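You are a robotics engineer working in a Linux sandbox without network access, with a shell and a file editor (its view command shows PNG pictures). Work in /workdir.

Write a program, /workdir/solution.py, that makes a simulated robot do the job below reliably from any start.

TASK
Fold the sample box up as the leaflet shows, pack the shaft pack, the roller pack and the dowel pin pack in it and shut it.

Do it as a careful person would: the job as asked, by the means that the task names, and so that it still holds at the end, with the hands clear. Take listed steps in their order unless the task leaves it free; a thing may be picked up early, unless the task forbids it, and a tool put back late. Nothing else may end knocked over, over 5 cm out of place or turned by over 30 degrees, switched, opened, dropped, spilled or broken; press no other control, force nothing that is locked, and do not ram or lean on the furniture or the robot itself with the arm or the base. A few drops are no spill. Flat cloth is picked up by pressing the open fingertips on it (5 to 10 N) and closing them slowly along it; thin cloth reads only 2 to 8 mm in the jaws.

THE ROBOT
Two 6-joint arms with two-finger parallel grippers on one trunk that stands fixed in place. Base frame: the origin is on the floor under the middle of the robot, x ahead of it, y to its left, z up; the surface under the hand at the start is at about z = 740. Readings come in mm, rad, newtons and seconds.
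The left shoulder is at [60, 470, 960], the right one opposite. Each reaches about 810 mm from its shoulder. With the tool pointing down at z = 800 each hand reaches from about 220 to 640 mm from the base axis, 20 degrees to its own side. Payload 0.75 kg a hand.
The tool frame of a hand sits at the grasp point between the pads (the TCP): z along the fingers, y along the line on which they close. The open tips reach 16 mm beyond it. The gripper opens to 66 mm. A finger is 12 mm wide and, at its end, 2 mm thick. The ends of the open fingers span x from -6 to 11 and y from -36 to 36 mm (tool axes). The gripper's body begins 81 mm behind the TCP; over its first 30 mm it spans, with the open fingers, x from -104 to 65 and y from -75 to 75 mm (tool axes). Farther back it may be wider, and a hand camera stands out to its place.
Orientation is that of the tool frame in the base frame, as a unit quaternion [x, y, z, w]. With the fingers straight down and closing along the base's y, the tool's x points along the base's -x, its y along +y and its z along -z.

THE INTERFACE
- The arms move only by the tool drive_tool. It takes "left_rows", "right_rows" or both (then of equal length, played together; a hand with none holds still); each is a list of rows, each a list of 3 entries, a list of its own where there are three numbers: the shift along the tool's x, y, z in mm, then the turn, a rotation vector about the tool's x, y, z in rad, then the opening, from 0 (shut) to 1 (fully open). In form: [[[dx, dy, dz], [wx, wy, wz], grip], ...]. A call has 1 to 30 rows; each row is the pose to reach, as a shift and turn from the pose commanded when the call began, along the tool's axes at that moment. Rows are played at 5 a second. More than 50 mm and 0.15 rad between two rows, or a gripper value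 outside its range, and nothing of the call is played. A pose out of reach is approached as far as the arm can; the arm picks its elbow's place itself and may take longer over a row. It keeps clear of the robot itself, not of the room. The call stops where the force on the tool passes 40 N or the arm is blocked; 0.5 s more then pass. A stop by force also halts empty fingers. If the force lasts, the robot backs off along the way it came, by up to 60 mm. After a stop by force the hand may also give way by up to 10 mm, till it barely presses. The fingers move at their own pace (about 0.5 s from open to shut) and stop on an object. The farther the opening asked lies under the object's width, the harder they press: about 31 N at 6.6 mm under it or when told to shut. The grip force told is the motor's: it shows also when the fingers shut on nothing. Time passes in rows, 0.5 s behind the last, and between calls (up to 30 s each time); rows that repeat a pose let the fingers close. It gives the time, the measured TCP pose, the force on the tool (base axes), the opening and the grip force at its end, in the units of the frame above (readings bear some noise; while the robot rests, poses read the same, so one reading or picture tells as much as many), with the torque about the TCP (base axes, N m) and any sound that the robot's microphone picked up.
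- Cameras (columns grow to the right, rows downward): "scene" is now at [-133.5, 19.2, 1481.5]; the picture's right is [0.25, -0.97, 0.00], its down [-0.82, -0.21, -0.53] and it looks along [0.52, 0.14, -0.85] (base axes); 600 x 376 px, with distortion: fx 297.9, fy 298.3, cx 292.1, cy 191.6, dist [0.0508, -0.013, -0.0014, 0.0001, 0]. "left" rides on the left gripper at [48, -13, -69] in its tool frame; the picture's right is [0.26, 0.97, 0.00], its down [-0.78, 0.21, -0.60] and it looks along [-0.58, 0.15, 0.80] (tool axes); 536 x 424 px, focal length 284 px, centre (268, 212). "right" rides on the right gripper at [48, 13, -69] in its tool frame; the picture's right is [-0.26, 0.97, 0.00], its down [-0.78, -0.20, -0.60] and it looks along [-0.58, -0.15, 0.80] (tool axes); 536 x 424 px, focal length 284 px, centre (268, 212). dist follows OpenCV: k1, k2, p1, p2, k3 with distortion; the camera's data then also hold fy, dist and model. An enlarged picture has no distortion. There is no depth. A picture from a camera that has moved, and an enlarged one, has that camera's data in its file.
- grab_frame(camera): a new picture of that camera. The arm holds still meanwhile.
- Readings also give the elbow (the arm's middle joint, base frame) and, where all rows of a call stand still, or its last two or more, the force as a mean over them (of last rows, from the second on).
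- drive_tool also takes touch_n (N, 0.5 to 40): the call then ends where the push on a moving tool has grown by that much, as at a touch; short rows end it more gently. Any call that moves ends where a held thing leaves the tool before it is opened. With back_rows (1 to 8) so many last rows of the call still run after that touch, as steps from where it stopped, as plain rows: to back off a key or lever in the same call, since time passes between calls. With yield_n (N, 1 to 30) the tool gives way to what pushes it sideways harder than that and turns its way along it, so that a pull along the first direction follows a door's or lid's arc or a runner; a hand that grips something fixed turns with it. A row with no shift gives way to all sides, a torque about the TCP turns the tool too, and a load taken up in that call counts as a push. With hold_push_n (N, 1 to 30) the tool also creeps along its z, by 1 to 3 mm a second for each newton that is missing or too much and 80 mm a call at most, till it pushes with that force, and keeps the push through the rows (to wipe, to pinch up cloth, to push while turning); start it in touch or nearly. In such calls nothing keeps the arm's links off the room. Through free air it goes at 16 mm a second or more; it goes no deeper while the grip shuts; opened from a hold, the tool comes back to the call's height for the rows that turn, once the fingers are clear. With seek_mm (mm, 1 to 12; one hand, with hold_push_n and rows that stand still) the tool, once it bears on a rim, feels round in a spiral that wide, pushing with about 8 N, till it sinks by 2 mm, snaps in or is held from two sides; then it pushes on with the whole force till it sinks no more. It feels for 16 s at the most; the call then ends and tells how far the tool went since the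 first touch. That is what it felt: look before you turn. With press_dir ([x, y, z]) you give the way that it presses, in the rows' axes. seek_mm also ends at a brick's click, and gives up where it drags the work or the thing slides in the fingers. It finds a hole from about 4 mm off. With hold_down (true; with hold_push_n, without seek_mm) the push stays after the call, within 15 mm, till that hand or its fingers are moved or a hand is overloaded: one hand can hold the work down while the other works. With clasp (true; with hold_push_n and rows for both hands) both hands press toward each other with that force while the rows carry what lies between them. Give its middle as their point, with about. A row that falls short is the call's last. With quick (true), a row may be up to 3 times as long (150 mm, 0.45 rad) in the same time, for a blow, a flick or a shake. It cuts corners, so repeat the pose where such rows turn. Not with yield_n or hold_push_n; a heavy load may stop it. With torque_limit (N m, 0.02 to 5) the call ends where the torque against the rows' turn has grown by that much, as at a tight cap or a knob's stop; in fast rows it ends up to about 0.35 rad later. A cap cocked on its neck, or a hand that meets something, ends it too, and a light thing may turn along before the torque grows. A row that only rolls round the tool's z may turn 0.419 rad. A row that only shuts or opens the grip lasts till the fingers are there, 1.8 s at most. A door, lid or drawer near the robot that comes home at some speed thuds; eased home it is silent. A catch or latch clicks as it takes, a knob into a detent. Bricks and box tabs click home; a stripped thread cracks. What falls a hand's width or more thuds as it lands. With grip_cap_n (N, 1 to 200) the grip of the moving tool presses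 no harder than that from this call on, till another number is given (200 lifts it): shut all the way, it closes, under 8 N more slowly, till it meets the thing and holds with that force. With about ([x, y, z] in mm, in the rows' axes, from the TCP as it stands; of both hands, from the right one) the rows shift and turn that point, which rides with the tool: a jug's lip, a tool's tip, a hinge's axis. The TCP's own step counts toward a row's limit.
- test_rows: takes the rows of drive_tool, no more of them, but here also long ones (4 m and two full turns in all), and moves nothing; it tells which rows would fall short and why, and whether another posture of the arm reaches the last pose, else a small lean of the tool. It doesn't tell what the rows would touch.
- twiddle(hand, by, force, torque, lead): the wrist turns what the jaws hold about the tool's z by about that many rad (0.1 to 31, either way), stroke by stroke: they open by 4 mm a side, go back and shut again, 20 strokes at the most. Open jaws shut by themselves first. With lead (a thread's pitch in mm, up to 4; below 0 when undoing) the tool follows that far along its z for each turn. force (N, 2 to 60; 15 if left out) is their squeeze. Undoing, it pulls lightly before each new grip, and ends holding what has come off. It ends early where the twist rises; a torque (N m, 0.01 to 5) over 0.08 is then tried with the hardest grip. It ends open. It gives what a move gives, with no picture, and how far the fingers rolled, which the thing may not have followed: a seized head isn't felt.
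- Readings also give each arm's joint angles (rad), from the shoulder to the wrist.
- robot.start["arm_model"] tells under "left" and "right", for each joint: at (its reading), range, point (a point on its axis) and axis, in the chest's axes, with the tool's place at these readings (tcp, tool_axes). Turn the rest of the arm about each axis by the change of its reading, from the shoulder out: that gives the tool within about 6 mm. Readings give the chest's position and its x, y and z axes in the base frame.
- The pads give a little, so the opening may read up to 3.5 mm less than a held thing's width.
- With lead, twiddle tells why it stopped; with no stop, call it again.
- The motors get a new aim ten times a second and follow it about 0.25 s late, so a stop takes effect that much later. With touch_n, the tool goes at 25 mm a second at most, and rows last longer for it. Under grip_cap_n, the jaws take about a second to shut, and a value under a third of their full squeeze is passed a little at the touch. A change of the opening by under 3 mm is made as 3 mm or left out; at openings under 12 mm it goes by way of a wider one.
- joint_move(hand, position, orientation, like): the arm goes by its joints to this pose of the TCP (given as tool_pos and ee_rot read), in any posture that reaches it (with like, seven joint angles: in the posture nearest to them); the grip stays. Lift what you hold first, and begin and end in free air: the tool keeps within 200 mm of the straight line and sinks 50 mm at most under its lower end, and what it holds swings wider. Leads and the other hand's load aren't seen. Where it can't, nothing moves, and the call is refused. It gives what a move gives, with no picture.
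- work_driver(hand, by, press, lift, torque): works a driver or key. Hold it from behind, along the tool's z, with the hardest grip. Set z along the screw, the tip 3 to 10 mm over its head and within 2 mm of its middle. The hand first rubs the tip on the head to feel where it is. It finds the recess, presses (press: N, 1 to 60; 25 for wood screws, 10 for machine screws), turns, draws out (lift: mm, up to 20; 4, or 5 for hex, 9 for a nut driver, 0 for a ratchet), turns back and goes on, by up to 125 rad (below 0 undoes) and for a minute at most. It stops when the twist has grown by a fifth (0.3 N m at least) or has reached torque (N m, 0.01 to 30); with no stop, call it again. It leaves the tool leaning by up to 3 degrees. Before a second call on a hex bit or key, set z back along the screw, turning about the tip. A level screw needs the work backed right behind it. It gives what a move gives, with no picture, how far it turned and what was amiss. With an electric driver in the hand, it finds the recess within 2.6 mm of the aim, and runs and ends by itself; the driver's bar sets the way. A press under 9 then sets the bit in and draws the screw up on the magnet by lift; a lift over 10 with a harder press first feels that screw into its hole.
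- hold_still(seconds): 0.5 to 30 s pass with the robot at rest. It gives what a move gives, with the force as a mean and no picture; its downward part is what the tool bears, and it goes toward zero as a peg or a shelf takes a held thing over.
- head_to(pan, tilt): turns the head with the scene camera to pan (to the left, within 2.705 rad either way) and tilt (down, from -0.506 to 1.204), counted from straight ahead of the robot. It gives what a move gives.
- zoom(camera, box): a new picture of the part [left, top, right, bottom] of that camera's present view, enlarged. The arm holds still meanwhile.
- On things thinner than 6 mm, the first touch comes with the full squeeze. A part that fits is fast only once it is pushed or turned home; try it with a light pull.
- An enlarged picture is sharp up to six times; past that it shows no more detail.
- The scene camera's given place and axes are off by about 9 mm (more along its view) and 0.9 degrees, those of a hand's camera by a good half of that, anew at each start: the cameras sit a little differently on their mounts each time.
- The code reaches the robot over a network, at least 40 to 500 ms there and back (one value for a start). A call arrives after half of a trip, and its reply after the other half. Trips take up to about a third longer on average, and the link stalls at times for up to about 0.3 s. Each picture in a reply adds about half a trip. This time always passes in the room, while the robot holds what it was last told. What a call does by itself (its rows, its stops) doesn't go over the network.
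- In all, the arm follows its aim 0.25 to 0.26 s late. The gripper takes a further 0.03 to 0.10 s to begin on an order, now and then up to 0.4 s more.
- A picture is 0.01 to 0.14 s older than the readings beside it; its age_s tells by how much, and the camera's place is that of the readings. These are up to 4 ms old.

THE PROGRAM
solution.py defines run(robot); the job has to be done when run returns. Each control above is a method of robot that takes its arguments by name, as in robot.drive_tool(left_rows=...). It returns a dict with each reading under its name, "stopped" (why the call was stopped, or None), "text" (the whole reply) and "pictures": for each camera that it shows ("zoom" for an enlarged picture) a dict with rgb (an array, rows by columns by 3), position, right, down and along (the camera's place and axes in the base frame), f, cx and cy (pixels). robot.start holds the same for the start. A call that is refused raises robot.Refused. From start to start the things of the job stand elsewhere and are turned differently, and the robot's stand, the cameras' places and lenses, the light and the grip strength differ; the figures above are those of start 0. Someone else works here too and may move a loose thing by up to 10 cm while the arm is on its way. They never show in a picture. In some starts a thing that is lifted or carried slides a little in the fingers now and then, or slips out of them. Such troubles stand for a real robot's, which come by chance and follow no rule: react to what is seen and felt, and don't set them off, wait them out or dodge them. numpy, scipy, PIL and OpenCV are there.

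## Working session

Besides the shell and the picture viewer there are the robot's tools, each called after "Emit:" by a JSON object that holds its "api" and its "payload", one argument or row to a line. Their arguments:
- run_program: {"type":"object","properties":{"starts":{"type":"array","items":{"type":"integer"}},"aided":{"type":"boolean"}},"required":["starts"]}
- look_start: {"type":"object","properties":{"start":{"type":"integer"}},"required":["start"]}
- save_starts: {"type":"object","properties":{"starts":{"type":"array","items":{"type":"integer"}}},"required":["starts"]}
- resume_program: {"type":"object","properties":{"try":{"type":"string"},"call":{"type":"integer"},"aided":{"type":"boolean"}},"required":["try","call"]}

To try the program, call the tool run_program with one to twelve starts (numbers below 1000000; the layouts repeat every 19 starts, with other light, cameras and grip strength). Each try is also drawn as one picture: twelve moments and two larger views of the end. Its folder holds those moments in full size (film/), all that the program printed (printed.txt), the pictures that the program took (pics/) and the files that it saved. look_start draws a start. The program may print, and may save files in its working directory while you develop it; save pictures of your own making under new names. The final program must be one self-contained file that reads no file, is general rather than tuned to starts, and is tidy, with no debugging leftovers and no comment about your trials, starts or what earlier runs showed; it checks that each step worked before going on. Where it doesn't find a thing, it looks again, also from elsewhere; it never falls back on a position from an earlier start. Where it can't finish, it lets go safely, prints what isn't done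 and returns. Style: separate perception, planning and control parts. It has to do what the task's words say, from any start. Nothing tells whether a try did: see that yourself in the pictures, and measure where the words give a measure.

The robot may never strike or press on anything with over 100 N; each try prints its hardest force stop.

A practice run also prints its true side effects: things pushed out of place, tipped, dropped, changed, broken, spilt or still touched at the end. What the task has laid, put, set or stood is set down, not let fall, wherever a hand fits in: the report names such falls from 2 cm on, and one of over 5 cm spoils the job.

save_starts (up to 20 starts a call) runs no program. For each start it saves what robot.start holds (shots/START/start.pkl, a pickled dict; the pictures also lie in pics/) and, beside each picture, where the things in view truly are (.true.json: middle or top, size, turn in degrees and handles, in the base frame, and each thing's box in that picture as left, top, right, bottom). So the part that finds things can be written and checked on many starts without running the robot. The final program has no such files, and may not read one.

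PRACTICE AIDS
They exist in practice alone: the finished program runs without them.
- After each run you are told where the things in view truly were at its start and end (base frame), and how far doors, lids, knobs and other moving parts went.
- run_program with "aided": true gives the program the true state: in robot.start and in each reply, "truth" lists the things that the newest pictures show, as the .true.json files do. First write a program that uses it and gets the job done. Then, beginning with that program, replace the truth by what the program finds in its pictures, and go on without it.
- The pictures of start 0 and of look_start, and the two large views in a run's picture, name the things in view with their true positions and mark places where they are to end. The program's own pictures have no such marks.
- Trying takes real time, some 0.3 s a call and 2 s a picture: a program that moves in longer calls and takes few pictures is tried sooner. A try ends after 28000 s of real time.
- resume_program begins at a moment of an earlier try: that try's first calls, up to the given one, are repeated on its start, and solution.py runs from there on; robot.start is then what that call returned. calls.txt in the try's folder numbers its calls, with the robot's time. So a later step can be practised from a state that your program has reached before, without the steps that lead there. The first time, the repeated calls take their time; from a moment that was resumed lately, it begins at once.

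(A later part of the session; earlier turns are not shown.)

```bash
cd /workdir && cat src/hands.py
```

```text
FREE = np.zeros(3)
# Seating the front wall: the push on its top (N), then the opening of the hand that pinches it (mm).
SEATING = ((16, 0), (22, 0), (26, 0), (29, 0), (19, 13), (9, 0), (20, 0), (24, 0), (28, 0), (33, 0),
           (18, 13), (9, 0), (23, 0), (27, 0), (33, 0))


def slack(path):
    """The same poses with no push."""
    return [Step(step.pose, force=FREE) for step in path]


class Hands:
    """What the hands can do. Each skill also tells the world what it expects to have changed."""

    def __init__(self, world, control, room):
        self.world, self.control, self.room, self.held = world, control, room, None

    def rise(self, hand, height=105):
        """Lifts the fingertips straight up to this height over the table, if they are lower."""
        C = self.control
        low = TABLE + height - apply(C.goal(hand), (0, 0, TIP))[2]
        if low > 5:
            C.go(hand, Step(force=FREE), raised(C.goal(hand), min(10, low)), raised(C.goal(hand), low), step=45)

    def travel(self, hand, T):
        self.rise(hand)
        self.control.jump(hand, T)

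    def rest(self, hand):
        self.travel(hand, pose(aim(0, 0), (260, -560 * SIDE[hand], 1000)))

    def stand_back(self, hand, u, v, tilt=10, height=180):
        """Stands back toward the hand's own end of the box, with the camera on a place of it."""
        box = self.world.box()
        self.travel(hand, self.room.view(hand, apply(box, (u, v, 0)), box[:3, :3] @ aim(90 * SIDE[hand], tilt), height))
        if self.control.arms[hand].step.width < OPEN:
            self.control.go(hand, Step(width=OPEN))

    def withdraw(self):
        """Gets both hands clear from wherever they are. A pack in the hand is set down first."""
        C = self.control
        if C.carrying and C.arms["right"].width > 12:
            for _ in range(14):
                if C.miss("right")[2] < 9:
                    C.go("right", Step(raised(C.goal("right"), -8), force=FREE), step=8, hold=1)
            self.release_pack(C.arms["right"].width + 12)
        C.carrying = False
        for hand in HANDS + HANDS:
            T, shut = C.tool(hand), C.arms[hand].width < 5
            if apply(T, (0, 0, TIP))[2] < TABLE + 140:
                with contextlib.suppress(Stopped):
                    loosen = [Step(T, force=FREE), Step(width=None if shut else OPEN), Step(), Step()]
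                    C.go(hand, *loosen, raised(backed(T, 30), 10), step=15, grip_cap_n=200)
                    self.rise(hand, 160)
        self.let_go()
        for hand in HANDS:
            self.rest(hand)
            C.go(hand, Step(width=OPEN), grip_cap_n=200)

    def approach(self, hand, T, width, within, hover=12):
        """Comes down to just over a pose and lines up there."""
        self.travel(hand, raised(T, 85))
        self.control.go(hand, Step(raised(T, 60), width), raised(T, hover), step=25)
        self.control.settle(hand, within, level=True)

    def press(self, force, width, **places):
        """Sets the fingertips of each hand on the card and presses."""
        C = self.control
        for hand, T in places.items():
            self.travel(hand, raised(T, 95))
        C.play({h: [Step(raised(T, 70), width), raised(T, 15)] for h, T in places.items()})
        C.play({h: [T, Step(force=-force * UP, at=(0, 0, TIP))] for h, T in places.items()}, step=6, hold=1)

    def hold(self, name):
        """Holds the blank down at one of the HOLDS, till let_go."""
        hand, T = HOLDS[name]
        self.press(16, 2, **{hand: self.world.box() @ T})
        self.control.touch(hand)
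        self.held = name
        self.world.nudge(2, 0.5)
        if name == "back wall":
            self.world.expect(back=(0, 0.05), lid=(0, 0.05), base=(self.world.angle("base") + self.world.angle("back"), 4))

    def let_go(self):
        if self.held == "back wall":
            self.rise("left", 180)
            self.world.expect(base=(0, 0.05), back=(self.world.angle("base"), 6), lid=(0, 2))
        if self.held:
            hand, self.held = HOLDS[self.held][0], None
            self.stand_back(hand, 0, -120 if hand == "right" else 40)

    def drag(self, goal):
        """Slides the blank toward a new pose under lightly pressing fingers, as far as they follow it in one go."""
        C, start, force = self.control, self.world.box(), 5.0
        mm, angle = gap(start, goal)
        share = min(1.0, 140 / (mm + 1), 0.45 / (angle + 0.01))
        end = blend(start, goal, share * 1.12)
        grips = self.room.drag_grips(start, end)
        if len(grips) == 1:
            end = pose(start[:3, :3], end[:3, 3])
        self.press(force, OPEN, **{h: start @ G for h, G in grips.items()})
        paths = {}
        for hand, G in grips.items():
            poses = [blend(start, end, t) @ G for t in np.linspace(0, 1, 5)]
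            paths[hand] = [Step(b, force=force * (0.25 * unit(b[:3, 3] - a[:3, 3] + 1e-6) - UP)) for a, b in zip(poses, poses[1:])]
        self.world.place(blend(start, end, 0.88), 5 + 0.1 * mm * share, 3 * (3 - len(grips)))
        C.play(paths, step=10, spin=0.04, hold=1)
        for hand in grips:
            C.settle(hand, within=3, tries=2, level=True)
        eased = {h: pose(C.goal(h)[:3, :3], np.append(C.tool(h)[:2, 3], C.goal(h)[2, 3])) for h in grips}
        C.play({h: [Step(T, force=-force * UP), Step(force=FREE), raised(T, 10), raised(T, 102)] for h, T in eased.items()})

    def carry(self, goal):
        """The right hand takes the tray lightly by its front wall and slides it to a new pose."""
        C, start = self.control, self.world.box()
        self.approach("right", start @ FRONT_GRIP, 40, 2.0, hover=40)
        C.go("right", start @ FRONT_GRIP, Step(width=6), hold=2, step=20)
        grip = inv(start) @ C.tool("right")
        C.go("right", *[blend(start, goal, t) @ FRONT_GRIP for t in np.linspace(0, 1, 5)[1:]], step=15, spin=0.06, hold=1)
        C.settle("right", 3.0, tries=2, level=True)
        self.world.place(C.tool("right") @ inv(grip), 4, 2)
        C.go("right", Step(width=40), Step(), raised(C.goal("right"), 90))

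    def lift_edge(self, panel, squeeze, depth):
        """Prises a flat panel's edge off the table: one fingertip stands by the crease, the other squeezes the edge and rises."""
        C, hand, fork = self.control, worker(panel), Fork(self.world.box(), panel, *LIFTS[panel])

        def anchored():
            return np.append(apply(inv(fork.frame) @ C.tool(hand), fork.finger(-1, C.arms[hand].width))[:2], CARD / 2)

        T = fork.pose(-1, lift_anchor(fork), -1)
        self.approach(hand, T, OPEN, 1.0)
        C.go(hand, T, Step(force=-15 * UP, at=fork.finger(-1)), step=5, hold=1)
        C.touch(hand, fork.finger(-1)[1])
        fork = Fork(self.world.box(), panel, *LIFTS[panel])
        C.go(hand, Step(fork.pose(-1, anchored(), -1), force=-LIFT_PRESS * UP),
             lift_step(fork, anchored(), -1, min(fork.length - anchored()[0], OPEN)), hold=3, grip_cap_n=squeeze)
        fork.frame = fork.frame @ shift(np.clip(anchored()[0] + C.arms[hand].width - fork.length, -6, 6), 0, 0)
        C.go(hand, *lift_path(fork, anchored(), depth), spin=0.09)
        T = C.goal(hand)
        C.go(hand, Step(width=min(C.arms[hand].width + 4, OPEN), force=FREE), raised(T, 3))
        C.go(hand, Step(width=OPEN), backed(T, 25), raised(backed(T, 25), 80), grip_cap_n=200)
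        self.world.nudge(3, 2)
        self.world.expect(**{panel: (10, 9)})

    def push_over(self, panel, peak):
        """Bends a lifted panel far past upright, since the card springs about half the way back."""
        C, W, fork = self.control, self.world, Fork(self.world.box(), panel, *PUSHES[panel])
        path = push_over_path(fork, W.angle(panel), peak)
        self.approach("left", path[0].pose, OPEN, 1.5, hover=25)
        C.go("left", path[0], step=20)
        try:
            C.go("left", *path[1:], step=8, hold=1)
            C.settle("left", 2.0, tries=2)
            if peak > 165 and C.miss("left")[2] < 4:
                C.go("left", Step(force=-6 * UP), hold=1)
        except Strained:
            if gap(C.tool("left"), path[-1].pose)[0] > 25:
                raise
        back = slack(push_over_path(fork, 85, peak)[-2:0:-1])
        C.go("left", *back, raised(back[-1].pose, 70), step=15)
        W.nudge()
        W.expect(**{panel: (rest_after(peak), 5)}, **{ear: (-25, 10) for ear in EARS if PANELS[ear].parent == panel})

    def fold_ear(self, ear):
        C, W, hand, side = self.control, self.world, worker(ear), PANELS[ear].parent
        turn_in, sweep, pinch = ear_paths(W.box(), ear, W.angle(side))
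        if W.angle(ear) < 30:
            self.travel(hand, raised(turn_in[0].pose, 95))
            C.go(hand, Step(raised(turn_in[0].pose, 60), OPEN), turn_in[0], step=25)
            C.go(hand, *turn_in[1:], step=8)
            C.go(hand, *slack(turn_in[-2:2:-1]), raised(turn_in[3].pose, 70), step=25)
        else:
            self.travel(hand, raised(sweep[0].pose, 75))
        C.go(hand, Step(raised(sweep[0].pose, 45), sweep[0].width), sweep[0], step=25)
        C.go(hand, *sweep[1:], step=8)
        C.settle(hand, 2.0, tries=2)
        C.go(hand, *pinch[3:], hold=1)
        C.go(hand, *pinch[::-1], raised(pinch[0].pose, 75), step=15)
        W.nudge()
        W.expect(**{ear: (86, 8), side: (W.angle(side), 3)})

    def wedge(self, hand, path, step):
        """Slides the lower finger in under a lifted edge and along the path."""
        self.approach(hand, path[0].pose, OPEN, 2.0, hover=15)
        self.control.go(hand, path[0], step=20)
        self.control.settle(hand, 1.0)
        self.control.go(hand, *path[1:], step=step)

    def curl_front(self):
        fork = Fork(self.world.box(), "front", 0, 0)
        path = curl_path(fork)
        self.wedge("right", path, 8)
        self.control.go("right", *slack(path[-2:-4:-1]), shift(fork.direction(65 * X_AXIS)) @ path[-3].pose, step=15)
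        self.world.nudge()
        self.world.expect(front=(22, 9), top=(2, 4), inner=(self.world.angle("inner"), 5))

    def fold_knee(self):
        C, fork = self.control, Fork(self.world.box(), "front", 0, 0)
        path = knee_path(fork, self.world.angle("front") + 3)
        self.approach("right", shift(fork.direction(15 * X_AXIS)) @ path[0].pose, path[0].width, 3.0, hover=0)
        C.go("right", *path, step=8)
        C.go("right", Step(force=-7 * UP), hold=1)
        C.go("right", *slack(path[-2:-5:-1]), shift(fork.direction(50 * X_AXIS)) @ path[-4].pose, step=15)
        self.world.nudge()
        self.world.expect(front=(10, 6), top=(6, 8), inner=(80, 12))

    def roll_front(self):
        """Stands the front wall up, rolls the inner wall down behind it and has the left hand seat it."""
        C, W, fork = self.control, self.world, Fork(self.world.box(), "front", ROLL_AT, 0)
        path, heard = roll_path(fork, W.angle("front")), C.clicks
        self.approach("right", shift(fork.direction((50, 0, 25))) @ path[0].pose, OPEN, 3.0, hover=0)
        C.go("right", path[0])
        C.settle("right", 1.0)
        C.go("right", *path[1:], step=8, spin=0.06)
        C.go("right", *[Step(fork.pose(1, (0.5, 0, z), 0, w), w, FREE) for w, z in ((14, 20), (9.5, 17), (5, 14), (5, 12))], hold=2)
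        W.expect(front=(52, 8), top=(30, 12), inner=(82, 12))
        if C.arms["right"].width < 14 and self.seat_front(heard + 2):
            C.go("right", Step(width=OPEN), hold=3, grip_cap_n=200)
            self.rise("right")
            W.expect(**{crease: (angle, 1) for crease, angle in LOCKED.items()})
        else:
            back = [Step(step.pose, step.width, FREE) for step in path[-1:-7:-1]]
            C.go("right", *back, raised(back[-1].pose, 50), step=15, grip_cap_n=200)
        W.nudge(3, 1.5)

    def seat_front(self, clicks):
        """The left hand presses the wall's top down while the right one pinches so lightly that the tabs stand over their slots.

        Tells whether the count of clicks was reached."""
        C, box = self.control, self.world.box()
        self.let_go()
        for offset in (-4.6, -3.0, -5.6):
            if C.clicks < clicks:
                T = seat_pose(box, apply(inv(box) @ C.tool("right"), (0, 0, TIP))[1] + offset)
                C.go("right", Step(width=0), hold=1, grip_cap_n=14)
                with self.left_on_top(T):
                    self.work_tabs_in(T, 0.18 * box[:3, 1] - UP, clicks)
        self.stand_back("left", 0, 40)
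        return C.clicks >= clicks

    @contextlib.contextmanager
    def left_on_top(self, T):
        """The shut left hand comes across the tray, clear of the right one, onto the front wall's top; afterwards it goes back."""
        C, away = self.control, shift(self.world.box()[:3, :3] @ (0, 92, 14)) @ T
        self.travel("left", raised(away, 50))
        C.go("left", Step(raised(away, 30), 0), away, raised(T, 13))
        C.settle("left", 1.0, level=True)
        C.go("left", T, Step(force=-6 * UP, at=(0, 0, TIP)), step=4, hold=1)
        yield
        C.go("left", Step(force=FREE), backed(raised(C.goal("left"), 10 + T[2, 3] - C.goal("left")[2, 3]), 14), raised(away, 12))

    def work_tabs_in(self, T, push, clicks):
        """Varies push and pinch till the tabs click, or the left hand slips from its pose. A hard pinch isn't pushed against."""
        C, pinch = self.control, raised(self.control.tool("right"), -3)
        for force, width in SEATING:
            if C.clicks < clicks and gap(C.tool("left"), T)[0] < 12 and (force < 25 or C.arms["right"].squeeze < 10):
                with contextlib.suppress(Strained):
                    C.go("left", Step(C.tool("left"), force=force * push), hold=1, wary=True)
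                if C.clicks < clicks:
                    C.go("right", Step(pinch, width), hold=3, grip_cap_n=4)

    def flatten_top(self):
        """Both hands press the locked wall's top flat, which sinks the tabs all the way."""
        C, box = self.control, self.world.box()
        self.approach("right", box @ TOP_PRESS, 0, 1.0, hover=10)
        C.go("right", box @ TOP_PRESS, Step(force=-6 * UP, at=(0, 0, TIP)), step=4, hold=1)
        with self.left_on_top(seat_pose(box, -79)), contextlib.suppress(Strained):
            C.play({hand: [Step(force=-21 * UP)] * 6 + [Step(force=FREE)] for hand in HANDS}, wary=True)
        self.stand_back("left", 0, 40)
        self.stand_back("right", 0, -100)
        self.world.nudge()

    def raise_back(self):
        fork = Fork(self.world.box(), "back", 0, 0)
        path = back_path(fork)
        self.wedge("left", path, 12)
        out = shift(fork.direction(75 * X_AXIS)) @ path[3].pose
        self.control.go("left", *slack(path[-2:2:-1]), out, raised(out, 130), step=20)
        self.world.nudge(4, 2)
        self.world.expect(back=(20, 10), lid=(0, 3), flap=(self.world.angle("flap"), 8))

    def take_pack(self, T, drawn_in, width, height):
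        """From just over a pack: grips it, slides it to where the arm can lift it and lifts it. Tells whether it is in the hand."""
        C, opening = self.control, self.control.arms["right"].step.width
        with contextlib.suppress(Strained):
            C.go("right", T, step=6, hold=1, wary=True)
        if C.tool("right")[2, 3] < T[2, 3] + 9:
            C.go("right", Step(width=0), hold=5, grip_cap_n=20)
            C.carrying = -6 < C.arms["right"].width - width < 12
        if C.carrying:
            C.go("right", raised(drawn_in, 2), raised(drawn_in, min(height, 15)), raised(drawn_in, height), step=10, hold=1)
        else:
            self.release_pack(opening)
        return C.carrying

    def carry_pack(self, T, height):
        """Carries the pack at this height to over its place."""
        C = self.control
        C.go("right", *self.room.way_round("right", C.goal("right"), raised(T, height)), step=22, spin=0.09)
        C.settle("right", 1.0, level=True)

    def lower_pack(self, T, height):
        """Lowers the pack from this height till it lies. Where it meets something on the way, lifts it again and tells so."""
        C = self.control
        for level in (42, 10):
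            if height > level + 10:
                C.go("right", raised(T, level), step=15, trimmed=level > 10)
                if C.miss("right")[2] > 10:
                    C.go("right", raised(T, height), step=10)
                    return False
        C.settle("right", 1.0, level=True)
        C.go("right", raised(T, -1), step=6, hold=1)
        return True

    def release_pack(self, opening):
        C = self.control
        C.carrying = False
        C.go("right", Step(width=opening), Step(), Step(), raised(C.goal("right"), 100), grip_cap_n=200)

    def shove(self, hand, start, end):
        if hand == "left":
            self.rest("right")
        self.approach(hand, start, 0, 3.0, hover=30)
        self.control.go(hand, start, end, blend(end, start, 0.2), step=12)
        self.rest(hand)
        self.control.go(hand, Step(width=OPEN))

    def swing_lid(self):
        """The left hand stands the back wall up, leans the lid over the box and stays there."""
        C, section = self.control, Section(self.world.box(), BEHIND)
        path = swing_path(section)
        start = shift(section.box[:3, 1] * 15) @ path[0].pose
        self.travel("left", raised(start, 130))
        C.go("left", Step(raised(start, 40), 0), path[0], step=25)
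        C.go("left", *path[1:], step=14)
        C.go("left", *lean_path(section, 2), spin=0.06, hold=1)
        self.world.nudge(3, 1)
        self.world.expect(back=(89, 3), lid=(55, 6))

    def tuck_flap(self):
        """The right hand brings the lid down with its flap inside the front wall, as far as it goes easily."""
        C, section = self.control, Section(self.world.box(), BEFORE)
        path = tuck_path(section)
        self.travel("right", raised(path[0].pose, 55))
        C.go("right", Step(raised(path[0].pose, 20), OPEN), path[0])
        C.settle("right", 1.0)
        C.go("right", *path[1:], step=6, spin=0.06)
        C.go("right", section.step(1, lid_touch(9), 12, 52), section.step(1, lid_touch(9), 10, OPEN), hold=1)
        C.go("right", section.step(1, lid_touch(5), 12, OPEN), step=4, hold=1)
        self.world.expect(back=(89, 3), lid=(75, 12), flap=(88, 8))
        if C.miss("right")[2] < 11:
            C.go("right", section.step(1, lid_touch(0), 14, OPEN, (0, -2)), step=4, hold=1)
            C.go("right", Step(force=-8 * UP), hold=1)
            self.world.expect(lid=(91, 3), flap=(88, 3))

    def press_lid(self):
        """Presses a lid that is almost shut home."""
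        T = self.world.box() @ LID_PRESS
        self.approach("right", T, 0, 1.0, hover=48)
        self.control.go("right", T, Step(force=-6 * UP, at=(0, 0, TIP)), step=4, hold=1)
        self.rise("right")
        self.control.go("right", Step(width=OPEN))
        self.world.nudge()

    def leave_lid(self):
        C = self.control
        T = backed(C.goal("left"), 60)
        C.go("left", Step(force=FREE), T, raised(T, 80))
        self.rise("right", 150)
```

```bash
cd /workdir && cat src/job.py src/main.py
```

```text
class Job:
    """The steps of the leaflet, each checked in a picture and repeated where it didn't work."""

    # Camera poses that show the arms' errors: turn from the arm's own direction, tilt, roll and stretch.
    SURVEY = ((0, 0, 0, 520), (-35, 15, 0, 400), (0, 25, -40, 500), (20, -15, -70, 440), (40, 20, 0, 380),
              (0, 10, 40, 520), (-8, 22, 85, 420))
    # Where the working hand looks to see a panel: u, v and tilt.
    VIEWS = {"sideR": (90, 20, 10), "sideL": (-90, 20, 10), "earBR": (60, 40, 10), "earBL": (-60, 40, 10), "earFR": (60, -90, 10),
             "earFL": (-60, -90, 10), "inner": (0, -120, 10), "front": (0, -100, 10), "flap": (0, 230, 0),
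             "wingR": (70, 150, 0), "wingL": (-70, 150, 0)}
    FLAT, TRAY = ["sideR", "sideL", "back ears", "front ears", "front"], ["back", "wingR", "wingL", "flap", "packs", "lid"]
    TRIES = 5

    def __init__(self, robot):
        self.robot, self.world = robot, World()
        self.control, self.room = Control(robot, self.world), Room(self.world)
        self.eyes, self.hands = Eyes(robot, self.world, self.control), Hands(self.world, self.control, self.room)
        self.unsurveyed = {hand: list(self.SURVEY) for hand in HANDS}
        self.shapes, self.stowed = [], {}

    def steps(self):
        return {"find the things": self.look_round, "put the packs aside": self.park_packs, "raise the sides": self.raise_sides,
                "fold the ears in": self.fold_ears, "lock the front wall": self.fold_front, "raise the back wall": self.raise_back,
                "fold the wings and the flap": self.fold_lid, "pack the box": self.pack, "shut the lid": self.shut}

    def look(self, name, **doubts):
        """Fits the box in a picture; where it isn't as expected, finds it with the scene camera first."""
        if not self.eyes.see_box(name, **doubts):
            if not self.eyes.find_box(self.shapes):
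                raise Stopped("the box isn't in sight")
            self.eyes.see_box(name, **doubts)

    def inspect(self, panel, **doubts):
        self.hands.stand_back(worker(panel), *self.VIEWS[panel])
        self.look(worker(panel), **doubts)

    def seek_box(self, anywhere):
        """Looks for the box with the head straight ahead, then turned to either side."""
        for pan in (0.0, 0.35, -0.35):
            self.control.call(self.robot.head_to, pan=pan, tilt=1.0)
            if self.eyes.find_box(self.shapes, anywhere or pan != 0):
                return
        raise Stopped("the box isn't in sight")

    def seek_packs(self, names):
        """Looks for packs all over the table: with the scene camera, then with each hand's."""
        missing = self.eyes.see_packs(names)
        for hand in HANDS[::-1]:
            if missing:
                for T in self.room.lookouts(hand):
                    if missing:
                        self.hands.travel(hand, T)
                        cam = self.eyes.picture(hand)
                        missing = [name for name in missing if not self.eyes.note_pack(cam, name)]
                self.hands.rest(hand)
        if missing:
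            raise Stopped(f"the {missing[0]} isn't in sight")

    def look_round(self):
        for hand in HANDS:
            self.hands.rest(hand)
        self.seek_box(anywhere=True)
        self.eyes.see_room()
        for hand in HANDS:
            self.survey(hand)
        self.eyes.see_room()
        self.seek_packs(list(PACKS))

    def survey(self, hand):
        """Looks at the blank from all the postures that can be had, to learn where the hand truly is."""
        for view in list(self.unsurveyed[hand]):
            T = self.room.survey_view(hand, *view)
            if self.room.slack(hand, T) >= 0:
                self.hands.travel(hand, T)
                self.look(hand)
                self.unsurveyed[hand].remove(view)
        self.hands.rest(hand)

    def look_at_pack(self, name):
        """Looks at a pack from close by, till it is well in view; where it isn't there, all over the table."""
        for lengthwise in (1, 1, 0, 0, 1):
            aimed = self.world.packs[name]
            self.hands.travel("right", self.room.pack_view(aimed, lengthwise))
            pack = self.eyes.note_pack(self.eyes.picture("right"), name)
            if pack and pack.seen > 0.5 and gap(pack.pose, aimed.pose)[0] < 30:
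                return
            if not pack:
                self.hands.rest("right")
                self.seek_packs([name])
        raise Stopped(f"the {name} isn't in sight")

    def move_pack(self, name, goal, height):
        """Takes a pack from where it was seen last to the goal, or shoves it to where it can be taken, and looks where it has got to."""
        hands, pack, way = self.hands, self.world.packs[name], self.room.transfer(name, goal, height > 10)
        if way is None:
            if self.room_round(name) > -20:
                raise Stopped(f"the {name} lies badly in the box")
            hand, start, end = self.room.shove(name)
            hands.shove(hand, start, end)
            pack.pose = shift(0.7 * (end - start)[:3, 3]) @ pack.pose
        else:
            take, drawn_in, put, opening = way
            hands.approach("right", take, opening, 1.5, hover=38)
            if self.eyes.still_there(name) and hands.take_pack(take, drawn_in, pack.size[1], height):
                hands.carry_pack(put, height)
                if (height < WALL or self.eyes.see_box("scene")) and hands.lower_pack(put, height):
                    pack.pose = goal
                else:
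                    hands.carry_pack(drawn_in, height)
                    hands.lower_pack(drawn_in, height)
                hands.release_pack(pack.size[1] + 8)
        self.look_at_pack(name)

    def park_packs(self):
        seen = None
        for _ in range(16):
            move = self.room.next_to_park()
            if move is None:
                return
            if move[0] == seen:
                self.move_pack(*move, 48)
            else:
                seen = move[0]
                self.look_at_pack(seen)
        raise Stopped("the packs are still in the way")

    def bring(self, stage):
        """Moves the box, if need be, to where the hands can do this stage."""
        W, flat = self.world, stage in self.FLAT
        if self.room.ease(W.box(), [stage]) >= -2:
            return
        stages = self.FLAT if flat else self.TRAY
        goal, stages = self.room.stand(stages[stages.index(stage):])
        for _ in range(7):
            if self.room.ease(W.box(), stages) >= min(0, self.room.ease(goal, stages) - 6):
                return
            self.hands.let_go()
            if flat:
                self.hands.drag(goal)
            else:
                self.hands.carry(goal)
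            self.hands.stand_back("right", 0, -120)
            self.look("scene")
            self.look("right")
        if self.room.ease(W.box(), [stage]) < -12:
            raise Stopped("the box can't be brought within reach")

    def hold(self, name, panel):
        """Has the other hand hold the blank down for work on this panel."""
        if self.hands.held != name:
            self.hands.let_go()
            self.hands.hold(name)
            self.inspect(panel)

    def lift(self, panel, enough=11):
        """Gets an edge off the table. Too hard a squeeze slides the blank and too light a one slips, so the grip is varied."""
        W, squeeze = self.world, 12 if panel.endswith("R") else 14
        depths = (4.4, 4.4, 5.6, 2.9, 4.4, 2.9) if panel == "sideR" else (2.9, 2.9, 4.4, 2.9, 4.4, 2.9)
        for more, depth in zip((0, -1, 0, -2, 1, 2), depths):
            if W.angle(panel) - W.sigma(panel) < enough:
                if self.hands.held == "base front":
                    self.hands.let_go()
                self.hands.lift_edge(panel, squeeze + more, depth)
                self.inspect(panel)
        if W.angle(panel) - W.sigma(panel) < enough:
            raise Stopped("an edge doesn't come off the table")

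    def bend(self, panel, hold, rest, least):
        """Bends a panel up till it stays at the rest angle, or at the least one."""
        W, peak, self.shapes = self.world, peak_for(rest), [{panel: angle} for angle in range(0, 121, 15)]
        for _ in range(4):
            if W.angle(panel) >= least:
                return
            self.bring(panel)
            if hold == "back wall":
                self.hold(hold, panel)
            self.lift(panel)
            self.hold(hold, panel)
            self.hands.push_over(panel, peak)
            self.inspect(panel)
            if W.angle(panel) > 0.6 * rest:
                peak = min(peak + peak_for(rest) - peak_for(W.angle(panel)), 174)
        if W.angle(panel) < least - 4:
            raise Stopped("a panel doesn't stay folded")

    def raise_sides(self):
        self.bring("sideR")
        for hand, other in (HANDS, HANDS[::-1]):
            if len(self.unsurveyed[hand]) > 1:
                self.hands.rest(other)
                self.survey(hand)
        for side, rest, least in (("sideR", 94, 82), ("sideL", 100, 86)):
            self.bend(side, "base front", rest, least)

    def fold_ears(self):
        for ear in ("earBL", "earBR", "earFL", "earFR"):
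            self.shapes = [{ear: angle} for angle in range(-40, 101, 20)]
            for enough in (72, 72, 60):
                if self.world.angle(ear) < enough:
                    self.bring("back ears" if "B" in ear else "front ears")
                    self.hold("base front" if "B" in ear else "base back", ear)
                    self.hands.fold_ear(ear)
                    self.inspect(ear, ear=ear)
            if self.world.angle(ear) < 60:
                raise Stopped("an ear doesn't stay folded")

    def fold_front(self):
        W, hands, self.shapes = self.world, self.hands, FRONTS
        for _ in range(9):
            if W.angle("front") > 82 and W.angle("top") + W.angle("inner") > 150:
                W.expect(**{crease: (angle, 0.05) for crease, angle in LOCKED.items()})
                hands.flatten_top()
                return self.look("right")
            self.bring("front")
            self.hold("base back", "front")
            if W.angle("top") + W.angle("inner") > 45:
                hands.roll_front()
            elif W.angle("front") > 14:
                hands.fold_knee()
            else:
                W.expect(top=(0, 0.05))
                self.lift("inner", 4)
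                hands.curl_front()
            hands.stand_back("right", *self.VIEWS["front"])
            self.look("scene", shapes=FRONTS if self.control.clicks else FRONTS[:-1])
            self.look("right")
        raise Stopped("the tabs don't click into their slots")

    def raise_back(self):
        self.shapes = LIDS
        for _ in range(3):
            self.bring("back")
            self.hold("tray", "flap")
            self.lift("flap")
            self.hands.raise_back()
            self.hands.stand_back("left", 0, 200, 10, 260)
            self.look("left")
            self.look("scene")
            if self.world.angle("back") > 9:
                return
        raise Stopped("the back wall doesn't come up")

    def fold_lid(self):
        for panel, rest, least in (("wingR", 96, 87), ("wingL", 96, 87), ("flap", 65, 55)):
            self.bend(panel, "back wall", rest, least)
        self.hands.let_go()
        self.hands.rest("left")

    def room_round(self, name):
        """How far a pack lies from the nearest wall of the tray; negative where it isn't inside."""
        u, v, _ = apply(inv(self.world.box()), self.world.packs[name].corners()).T
        return min(93.5 - np.abs(u).max(), v.min() + 70, 76 - v.max())

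    def stow(self, name):
        """Lays a pack in its berth. The wings pass close by the shaft's ends, so that is measured against the walls."""
        W = self.world
        for wanted in (8, 8, 6, 4, 3, None):
            self.hands.stand_back("right", 0, -20)
            self.look("right")
            inside = self.room_round(name) > -4
            if inside and name == "shaft pack":
                self.eyes.note_pack(self.eyes.picture("right"), name)
            if self.room_round(name) >= (wanted or 0):
                self.stowed[name] = inv(W.box()) @ W.packs[name].pose
                return
            if wanted:
                if not inside:
                    self.bring("packs")
                    self.bring("lid")
                    self.look_at_pack(name)
                for other, T in self.stowed.items():
                    W.packs[other].pose = W.box() @ T
                self.move_pack(name, berth(W.box(), name), 5 if inside else 76)
        raise Stopped(f"the {name} doesn't get into the box")

    def pack(self):
        self.shapes = LIDS
        for name in PACKS:
            if name not in self.stowed:
                self.stow(name)

    def shut(self):
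        W, hands = self.world, self.hands
        for _ in range(4):
            if W.angle("back") + W.angle("lid") > 175:
                return
            self.bring("lid")
            hands.stand_back("right", 0, -60)
            self.look("right")
            if W.angle("back") + W.angle("lid") > 163:
                hands.press_lid()
            else:
                hands.swing_lid()
                self.look("scene")
                hands.tuck_flap()
                hands.leave_lid()
            for hand in HANDS:
                hands.rest(hand)
            self.look("scene", shapes=LIDS)
        raise Stopped("the lid doesn't stay shut")

    def attempt(self, step):
        """Does a step. After a mishap the hands get clear, look at everything again and take the step up from there."""
        for count in range(self.TRIES):
            try:
                if count:
                    self.start_over()
                return step()
            except (Stopped, self.robot.Refused, ValueError, cv2.error) as trouble:
                if count == self.TRIES - 1:
                    raise Stopped(str(trouble)) from None
                print(f"Trying again, since {trouble}.")

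    def start_over(self):
        self.hands.withdraw()
        if self.world.packs:
            self.seek_box(anywhere=False)
            self.eyes.see_packs(list(PACKS))


def run(robot):
    job = Job(robot)
    to_do = job.steps()
    try:
        for name, step in list(to_do.items()):
            job.attempt(step)
            del to_do[name]
        print("The box is folded, packed and shut.")
    except Stopped as trouble:
        print(f"Stopped, since {trouble}. Not done: {', '.join(to_do)}.")
        with contextlib.suppress(Stopped):
            job.hands.withdraw()
```

```bash
cd /workdir && sed -n 1,135p src/plan.py; cat exp_lift3.py; cat exp.py; grep -n "def nudge" -A14 src/vision.py; grep -n "def place" -A10 src/vision.py
```

```text
class Step:
    """A point of a path: the tool's pose, the opening (mm) and the force (N) it exerts at a tool point. None keeps what was."""

    def __init__(self, pose=None, width=None, force=None, at=None):
        self.pose, self.width, self.force, self.at = pose, width, force, at

    def after(self, before):
        return Step(*(b if a is None else a for a, b in zip(vars(self).values(), vars(before).values())))

    def toward(self, other, t):
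        force, at = ((1 - t) * np.asarray(a, float) + t * np.asarray(b, float) for a, b in ((self.force, other.force), (self.at, other.at)))
        return Step(blend(self.pose, other.pose, t), other.width, force, at)


def view_pose(hand, target, R, height):
    """Tool pose with these axes whose camera looks at the target from this height above it."""
    look = R @ np.array([-0.58, -0.15 * SIDE[hand], 0.8])
    return tool_at(target - look * height / max(-look[2], 0.3), R, (48, 13 * SIDE[hand], -69))


def pressing(point, R):
    """Tool pose whose fingertips stand on a point with their lowest corners."""
    return tool_at(np.add(point, UP * (6 * abs(R[2, 0]) + abs(R[2, 1]))), R)


def raised(T, mm):
    return shift(0, 0, mm) @ T


def backed(T, mm):
    return T @ shift(0, 0, -mm)


def crease_frame(panel, along):
    """Frame on a crease of the flat blank, this far from its middle: x toward the free edge, z up."""
    p = PANELS[panel]
    out = np.cross(UP, p.axis)
    out = out * np.sign(out[:2] @ (p.outline.mean(0) - p.crease[:2]))
    return pose(np.column_stack([out, np.cross(UP, out), UP]), p.crease + np.abs(np.cross(UP, out)) * along)


def reach_of(panel):
    """Distance from a panel's crease to its free edge."""
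    return float(apply(inv(crease_frame(panel, 0)), np.pad(PANELS[panel].outline, ((0, 0), (0, 1))))[:, 0].max())


def spoke(degrees):
    """Direction of a panel folded by this angle, in its crease frame."""
    return np.array([math.cos(math.radians(degrees)), 0.0, math.sin(math.radians(degrees))])


class Fork:
    """The open hand astride a crease: the inner finger toward the base, the outer one toward the free edge."""

    def __init__(self, box, panel, along, azimuth, tilt=0.0):
        frame = crease_frame(panel, along)
        self.frame, self.R, self.length = box @ frame, frame[:3, :3].T @ aim(azimuth, tilt), reach_of(panel)
        self.panel, self.side = panel, np.sign(self.R[0, 1])

    def finger(self, which, width=OPEN):
        """Tool point of the inner (-1) or the outer (1) fingertip."""
        return np.array([6 * np.sign(round(-self.R[2, 0], 2)), which * self.side * width / 2, TIP])

    def pose(self, which, point, tilt=0.0, width=OPEN):
        """Tool pose with that fingertip at a point of the crease frame, turned about the crease by tilt."""
        return self.frame @ tool_at(point, rot(-Y_AXIS * math.radians(tilt)) @ self.R, self.finger(which, width))

    def direction(self, vector):
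        return self.frame[:3, :3] @ vector


def under(length, angle):
    """The point of a panel's outer face at this distance from its crease."""
    return length * spoke(angle) - CARD / 2 * spoke(angle + 90)


# How each panel is lifted and pushed over: the fork's place along the crease, its azimuth and its tilt.
LIFTS = {"sideR": (35, -90, 0), "sideL": (35, -90, 0), "inner": (0, 0, 0), "flap": (0, 0, 0),
         "wingR": (235, -90, 6), "wingL": (235, -90, 6)}
PUSHES = {"sideR": (55, -90, 18), "sideL": (55, -90, 18), "flap": (0, 0, 0), "wingR": (230, -90, 12), "wingL": (230, -90, 12)}
LIFT_PRESS, LIFT_PUSH, ROLL_AT = 26.0, 5.0, 30.0


def worker(panel):
    """The right hand works at the front of the box, the left one everywhere else."""
    return "right" if panel in ("front", "inner", "earFL", "earFR") else "left"


def lift_anchor(fork):
    """Where the inner fingertip stands. By the inner wall it pins the narrow wall top, so that only the wall's own crease gives."""
    return np.array([-2.5 if fork.panel == "inner" else max(fork.length + 3.5 - OPEN, -15), 0, CARD / 2])


def lift_step(fork, anchor, tilt, width):
    """The hand presses on the inner fingertip and inward, so that this one doesn't slide when the outer one squeezes the edge."""
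    return Step(fork.pose(-1, anchor, tilt, width), width - 14, fork.direction((-LIFT_PUSH, 0, -LIFT_PRESS)), fork.finger(-1, width))


def lift_path(fork, anchor, depth=CARD):
    """Turns the hand about the inner fingertip while the outer one, starting this much lower, carries the free edge up."""
    path = []
    spans = np.array([under(fork.length, a) for a in np.arange(-5, 130, 0.25)]) - anchor * (1, 0, 1)
    dip = math.degrees(depth / (anchor[0] - fork.length))
    for tilt in (dip, *np.linspace(dip, 36, 6)):
        width = spans[np.argmin(np.abs(spans @ spoke(tilt + 90) + 2))] @ spoke(tilt)
        path.append(lift_step(fork, anchor + UP * 2 * spoke(tilt)[2], tilt, width))
    return path


def peak_for(rest):
    """How far a crease has to be bent so that it springs back to this angle."""
    return (rest + 19) / 0.69


def rest_after(peak):
    return 0.69 * peak - 19


def push_point(length, angle, depth=12.0):
    """Where an upright fingertip has to be for a panel to lean on it at this angle."""
    if angle >= 90:
        return under(length - depth, angle)
    edge = under(length, angle)
    height = max(edge[2] - depth, 3.0)
    return np.array([edge[0] - 0.1 * (edge[2] - height), 0, height])


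def push_over_path(fork, start, end):
    """The outer finger follows the free edge round the crease, and a little inside it. A side's ears make the last of its way hard."""
    path = [Step(fork.pose(1, push_point(fork.length, start) + 6 * X_AXIS), OPEN)]
    for a in np.linspace(start, end, int((end - start) / 9) + 2):
        push = np.interp(a, (132, 155), (1.5, 10.0 if "side" in fork.panel else 1.5)) * spoke(np.clip(a, 90, 150) + 90)
        path.append(Step(fork.pose(1, push_point(fork.length, a)), force=fork.direction(push), at=fork.finger(1)))
def run(robot):
    global LIFT_PUSH
    spy=Spy(robot); instrument(spy); J=Job(spy); W=J.world
    try:
        if RESUME: restore(J,RESUME)
        else:
            J.attempt(J.look_round); J.attempt(J.park_packs); J.bring("sideR")
            for hand, other in (HANDS, HANDS[::-1]):
                if len(J.unsurveyed[hand]) > 1: J.hands.rest(other); J.survey(hand)
            checkpoint(J,'prelift')
        for LIFT_PUSH,cap,depth in TRIALS:
            if W.angle('sideR')<4:
                log('TRIAL',LIFT_PUSH,cap,depth); J.hands.lift_edge('sideR',cap,depth); J.inspect('sideR')
    except Exception: log(traceback.format_exc())
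TRIALS=[(9,12,4.4),(9,12,5.6),(12,12,4.4),(9,14,4.4)]
def run(robot): run_stages(robot)
253:    def nudge(self, mm=2.0, degrees=1.0):
254-        self.place(self.box(), mm, degrees)
255-
256-    def joint_error(self, hand, q, x=None):
257-        """What has to be added to the joint readings to get the true angles."""
258-        p = (self.x if x is None else x)[self.ARM[hand]]
259-        error = p[:6].copy()
260-        error[1] += p[12] * (0.75 * math.sin(q[1] + CRANK) + 0.35 * math.sin(q[1] + q[2]) - 0.85)
261-        return error
262-
263-    def tool(self, hand, q, read, x=None):
264-        """True tool pose from the joint angles and the tool pose that were read."""
265-        return forward(hand, q + self.joint_error(hand, q, x))[0] @ inv(forward(hand, q)[0]) @ read
266-
267-    def camera(self, cam, x=None):
248:    def place(self, T, mm, degrees):
249-        """Sets what is believed of the box's pose after it may have moved."""
250-        for k, value, spread in ((0, T[0, 3], mm), (1, T[1, 3], mm), (5, math.atan2(T[1, 0], T[0, 0]), math.radians(degrees))):
251-            self.reset(k, value, spread)
252-
253-    def nudge(self, mm=2.0, degrees=1.0):
254-        self.place(self.box(), mm, degrees)
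255-
256-    def joint_error(self, hand, q, x=None):
257-        """What has to be added to the joint readings to get the true angles."""
258-        p = (self.x if x is None else x)[self.ARM[hand]]
```

```bash
cd /workdir && cat lifts.py liftstat.py; grep -n "lift_step\|lift_path\|LIFT_PUSH\|LIFT_PRESS" src/*.py dry.py; cat src/control.py
```

```text
import glob,re,sys
for f in sorted(sum([glob.glob(f'/workdir/runs/{a}*/log.txt') for a in sys.argv[2:]],[])):
    t=open(f).read()
    for m in re.finditer(r'> lift_edge (\w+) (\d+).*?\n  #\d+ t=.*?\n',t,re.S):
        if not re.match(sys.argv[1],m[1]): continue
        L=[re.search(r'tip=\[(.*?)\] d=\[(.*?)\] f=\[(.*?)\] w=(\S+) F=(\d+) g=(\S+)',l) for l in m[0].splitlines() if 'lift_edge:' in l]
        a=re.search(m[1]+r'=(-?\d+)\S*?(?:/(-?\d+))?\s',m[0].splitlines()[-1]+' ')
        s,e=L[-4],L[-3]; z=lambda k,i:' '.join(k[i].split())
        print(f[14:-8].replace('_start','/'),m[1],m[2],f"[{z(s,1)}] w{s[4]} g{s[6]} -> d[{z(e,2)}] f[{z(e,3)}] w{e[4]} g{e[6]} =",a and (a[2] or a[1]),'STOP' if 'EXTRA' in m[0] else '')
import re,collections
S=collections.defaultdict(list); prev={}
for l in open('/tmp/l.txt'):
    p=l.split(); key=(p[0],p[1]); r=l.split('=')[1].split()[0]; r=0 if r=='None' else int(r)
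    g=float(re.findall(r' g([\d.]+)',l)[-1])
    if prev.get(key,0)<5: S[p[1],p[2]].append(f"{r}{'' if g>3 else 'x'}")
    prev[key]=r
for k in sorted(S): print(k,*S[k])
src/hands.py:138:        C.go(hand, Step(fork.pose(-1, anchored(), -1), force=-LIFT_PRESS * UP),
src/hands.py:139:             lift_step(fork, anchored(), -1, min(fork.length - anchored()[0], OPEN)), hold=3, grip_cap_n=squeeze)
src/hands.py:141:        C.go(hand, *lift_path(fork, anchored(), depth), spin=0.09)
src/plan.py:83:LIFT_PRESS, LIFT_PUSH, ROLL_AT = 26.0, 5.0, 30.0
src/plan.py:96:def lift_step(fork, anchor, tilt, width):
src/plan.py:98:    return Step(fork.pose(-1, anchor, tilt, width), width - 14, fork.direction((-LIFT_PUSH, 0, -LIFT_PRESS)), fork.finger(-1, width))
src/plan.py:101:def lift_path(fork, anchor, depth=CARD):
src/plan.py:108:        path.append(lift_step(fork, anchor + UP * 2 * spoke(tilt)[2], tilt, width))
src/plan.py:297:        return [(worker(panel), T, True) for T in (fork.pose(-1, lift_anchor(fork), -1), lift_path(fork, lift_anchor(fork))[-1].pose)]


STIFFNESS = np.array([43.0, 265.0, 227.0, 120.0, 120.0, 10.4])
STICKY = np.array([False, True, True, False, False, False])


def joints_near(hand, T, near):
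    """Of the two wrist postures for a pose, the one nearer to the given joint angles."""
    q = joints_for(hand, T)
    if q is None:
        return None
    other = q * [1, 1, 1, 1, -1, 1] - np.array([0, 0, 0, 1, 0, 1]) * np.copysign(math.pi, q)
    return min((q, other), key=lambda c: np.abs(c - near)[3:].sum())


def lag(q, way):
    """How far the joints rest from their command, by friction and weight, after moving this way (-1 to 1 each)."""
    upper, fore = UPPER * math.sin(q[1] + CRANK), FORE * math.sin(q[1] + q[2])
    hand = WRIST * (math.sin(q[1] + q[2]) * math.cos(q[4]) + math.cos(q[1] + q[2]) * math.sin(q[4]) * math.cos(q[3]))
    rising = np.array([-0.07, 0.38, -0.15, -0.30, -0.22, -0.22])
    falling = np.array([0.13, 2.05 + 0.004 * (upper + fore - 500), 0.75 + 0.0035 * (fore + hand - 300), 0.05, 0.25, 0.25])
    return np.radians(rising * (1 + way) + falling * (1 - way)) / 2


class Arm:
    """What is known of one arm: its readings and its last command."""

    def __init__(self, hand):
        self.hand = hand
        self.way, self.trim, self.step = np.zeros(6), np.zeros(6), Step(width=OPEN)
        self.q = self.read = self.width = self.squeeze = self.force = self.command = self.wanted = self.driven = None

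    def take(self, reply):
        h = self.hand
        self.q = np.delete(np.array(reply[h + "_joint angles"], float), 2)
        self.read = pose(forward(h, self.q)[0][:3, :3], reply[h + "_tool_pos"])
        self.width, self.squeeze = reply[h + "_width"], reply[h + "_grasp_force"]
        mean = None if reply.get("stopped") else reply.get(h + "_mean force")
        self.force = np.array(reply[h + "_ft_force"] if mean is None else mean)


class Control:
    """Moves the hands along true poses, making up for joint offsets, friction and the joints' give."""

    def __init__(self, robot, world):
        self.robot, self.world, self.carrying, self.clicks = robot, world, False, 0
        self.arms = {h: Arm(h) for h in HANDS}
        self.take(robot.start)
        self.restart()

    def take(self, reply):
        self.reply = reply
        self.clicks += str(reply.get("heard")).count("click")
        for arm in self.arms.values():
            arm.take(reply)

    def call(self, control, **arguments):
        try:
            self.take(control(**arguments))
        except self.robot.Refused as refusal:
            raise Stopped(str(refusal)) from None

    def restart(self):
        """After a stop the robot sets both arms' commands anew, near the measured poses. The motors' torque tells how near."""
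        for hand, arm in self.arms.items():
            strain = levers(hand, arm.q, (0, 0, 0)) @ arm.force / STIFFNESS + lag(arm.q, -0.35)
            arm.command = forward(hand, arm.q - strain * STICKY)[0]
            arm.wanted, arm.driven, arm.trim = arm.q.copy(), arm.q.copy(), np.zeros(6)
            arm.step = Step(self.tool(hand), arm.step.width, -max(arm.force[2] - 8, 0) * UP, (0, 0, TIP))

    def after_stop(self, moved):
        """A stop also relaxes a hand that stood still; if it was holding the card down, it presses again."""
        holding = {h: [arm.step] for h, arm in self.arms.items() if h not in moved and arm.step.force[2] < -10}
        self.restart()
        if holding:
            self.play(holding, step=6, hold=1, wary=True)

    def touch(self, hand, y=0.0):
        """Corrects what is believed of an arm whose fingertip (at this y of the tool) stands on the flat card."""
        arm, offsets = self.arms[hand], {h: inv(self.tool(h)) @ self.goal(h) for h in HANDS}
        self.world.touch(hand, arm.q, arm.read, y)
        for h, offset in offsets.items():
            self.arms[h].step = Step(self.tool(h) @ offset).after(self.arms[h].step)

    def tool(self, hand):
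        arm = self.arms[hand]
        return self.world.tool(hand, arm.q, arm.read)

    def goal(self, hand):
        return self.arms[hand].step.pose

    def miss(self, hand):
        """How far the fingertips are from where they should be."""
        return apply(self.tool(hand), (0, 0, TIP)) - apply(self.goal(hand), (0, 0, TIP))

    def readings_for(self, hand, T, near=None):
        q = joints_for(hand, T) if near is None else joints_near(hand, T, near)
        if q is None:
            raise Stopped(f"the {hand} hand can't reach {np.round(T[:3, 3])}")
        return q - self.world.joint_error(hand, q)

    def jump(self, hand, T):
        """Goes to a pose by the joints, through free air."""
        arm = self.arms[hand]
        q = self.readings_for(hand, T)
        way = np.clip((q - arm.q) / 0.01, -1, 1)
        C = forward(hand, q - lag(q, way))[0]
        self.call(self.robot.joint_move, hand=hand, position=C[:3, 3].tolist(), like=np.insert(q, 2, 0).tolist(),
                  orientation=Rotation.from_matrix(C[:3, :3]).as_quat().tolist())
        trouble = self.reply["stopped"]
        if trouble:
            self.restart()
            raise Stopped(trouble)
        arm.command, arm.wanted, arm.driven, arm.way, arm.trim = C, q, q, way, np.zeros(6)
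        arm.step = Step(T, force=np.zeros(3)).after(arm.step)

    def go(self, hand, *path, **options):
        self.play({hand: path}, **options)

    def settle(self, hand, within=2.0, tries=3, level=False):
        """Adds to the command what the joints fall short by, until the fingertips are in place (level: at any height) or push hard."""
        arm = self.arms[hand]
        for _ in range(tries):
            miss = self.miss(hand) * (1, 1, not level)
            spare = 34 - np.linalg.norm(arm.force)
            if np.linalg.norm(miss) < within or spare < 3:
                break
            error = self.readings_for(hand, shift(-miss) @ self.tool(hand) if level else self.goal(hand), arm.q) - arm.q
            reversing = STICKY & (error * arm.way < 0)
            clear = np.abs(error) > np.radians(np.where(reversing, 0.25, 0.05))
            arm.trim = arm.trim + error * (clear & ~reversing) * min(0.4 * spare / np.linalg.norm(miss), 1)
            arm.way = np.where(clear, np.sign(error), arm.way)
            self.go(hand, Step(), hold=1, trimmed=True)

    def play(self, paths, step=30.0, spin=0.11, hold=0, trimmed=False, wary=False, **options):
        """Plays paths (poses or Steps) for one hand or both; step and spin are the most that a row moves.

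        The joints' friction shows as force, so after a first force stop the rest is tried once more, slowly."""
        rows = self.rows(paths, step, spin, hold, trimmed)
        for first in range(0, len(next(iter(rows.values()))), 30):
            chunk = {h: r[first:first + 30] for h, r in rows.items()}
            arguments = {}
            for h, part in chunk.items():
                moves = [(inv(self.arms[h].command) @ row["command"], row["step"].width / OPEN) for row in part]
                arguments[h + "_rows"] = [[D[:3, 3].tolist(), rotvec(D[:3, :3]).tolist(), float(g)] for D, g in moves]
            self.call(self.robot.drive_tool, **arguments, **options)
            trouble = self.reply["stopped"] or next((v for k, v in self.reply.items() if "out of reach" in k), "")
            row, short = re.search(r"row (\d+)", trouble), re.search(r"short by ([\d.]+) mm", trouble)
            played = int(row.group(1)) if row else 30
            for h, part in chunk.items():
                vars(self.arms[h]).update(part[:played or 1][-1])
            if self.reply["stopped"]:
                self.after_stop(paths)
            if trouble:
                strained = "passed its limit" in trouble and not wary
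                harmless = ("left the tool" in trouble and not self.carrying) or (short and float(short.group(1)) < 8)
                if row is None or not (strained or harmless):
                    raise (Strained if "passed its limit" in trouble else Stopped)(trouble)
                rest = {h: [row["step"] for row in r[first + played - strained:]] for h, r in rows.items()}
                if rest[h]:
                    return self.play(rest, min(step, 6.0) if strained else step, spin, wary=wary or strained, **options)
                for h, r in rows.items():
                    self.arms[h].step = r[-1]["step"]
                return

    def rows(self, paths, step, spin, hold, trimmed):
        now = {h: self.arms[h].step for h in paths}
        dense = {h: [] for h in paths}
        for i in range(max(len(p) for p in paths.values())):
            entries = {h: p[min(i, len(p) - 1)] for h, p in paths.items()}
            then = {h: (e if isinstance(e, Step) else Step(e)).after(now[h]) for h, e in entries.items()}
            sizes = [(*gap(now[h].pose, then[h].pose), np.linalg.norm(np.subtract(now[h].force, then[h].force))) for h in paths]
            count = max(1, math.ceil(np.max(np.array(sizes) / (step, spin, 5.0)) - 1e-6))
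            for h in paths:
                dense[h] += [now[h].toward(then[h], k / count) for k in range(1, count + 1)]
            now = then
        rows = {h: [] for h in paths}
        for h in paths:
            arm = self.arms[h]
            q, last, way = arm.wanted, arm.driven, arm.way
            for k, s in enumerate(dense[h] + dense[h][-1:] * hold):
                q = self.readings_for(h, s.pose, q)
                trim = arm.trim * (1.0 if trimmed else max(0.0, 1 - (k + 1) / min(3, len(dense[h]))))
                driven = q + levers(h, q, s.at) @ s.force / STIFFNESS
                way = np.clip(way + (driven - last) / math.radians(0.08), -1, 1)
                command = forward(h, np.clip(driven + trim - lag(q, way), LIMITS[:, 0] + 0.01, LIMITS[:, 1] - 0.01))[0]
                rows[h].append(dict(command=command, step=s, wanted=q, driven=driven, way=way, trim=trim))
                last = driven
        for h in paths:
            commands = [self.arms[h].command] + [row["command"] for row in rows[h]]
            if (np.array([gap(a, b) for a, b in zip(commands, commands[1:])]) > (48.0, 0.147)).any():
                if spin < 0.02:
                    raise Stopped(f"the {h} wrist would have to swing round")
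                return self.rows(paths, step * 0.75, spin * 0.75, hold, trimmed)
        return rows
```

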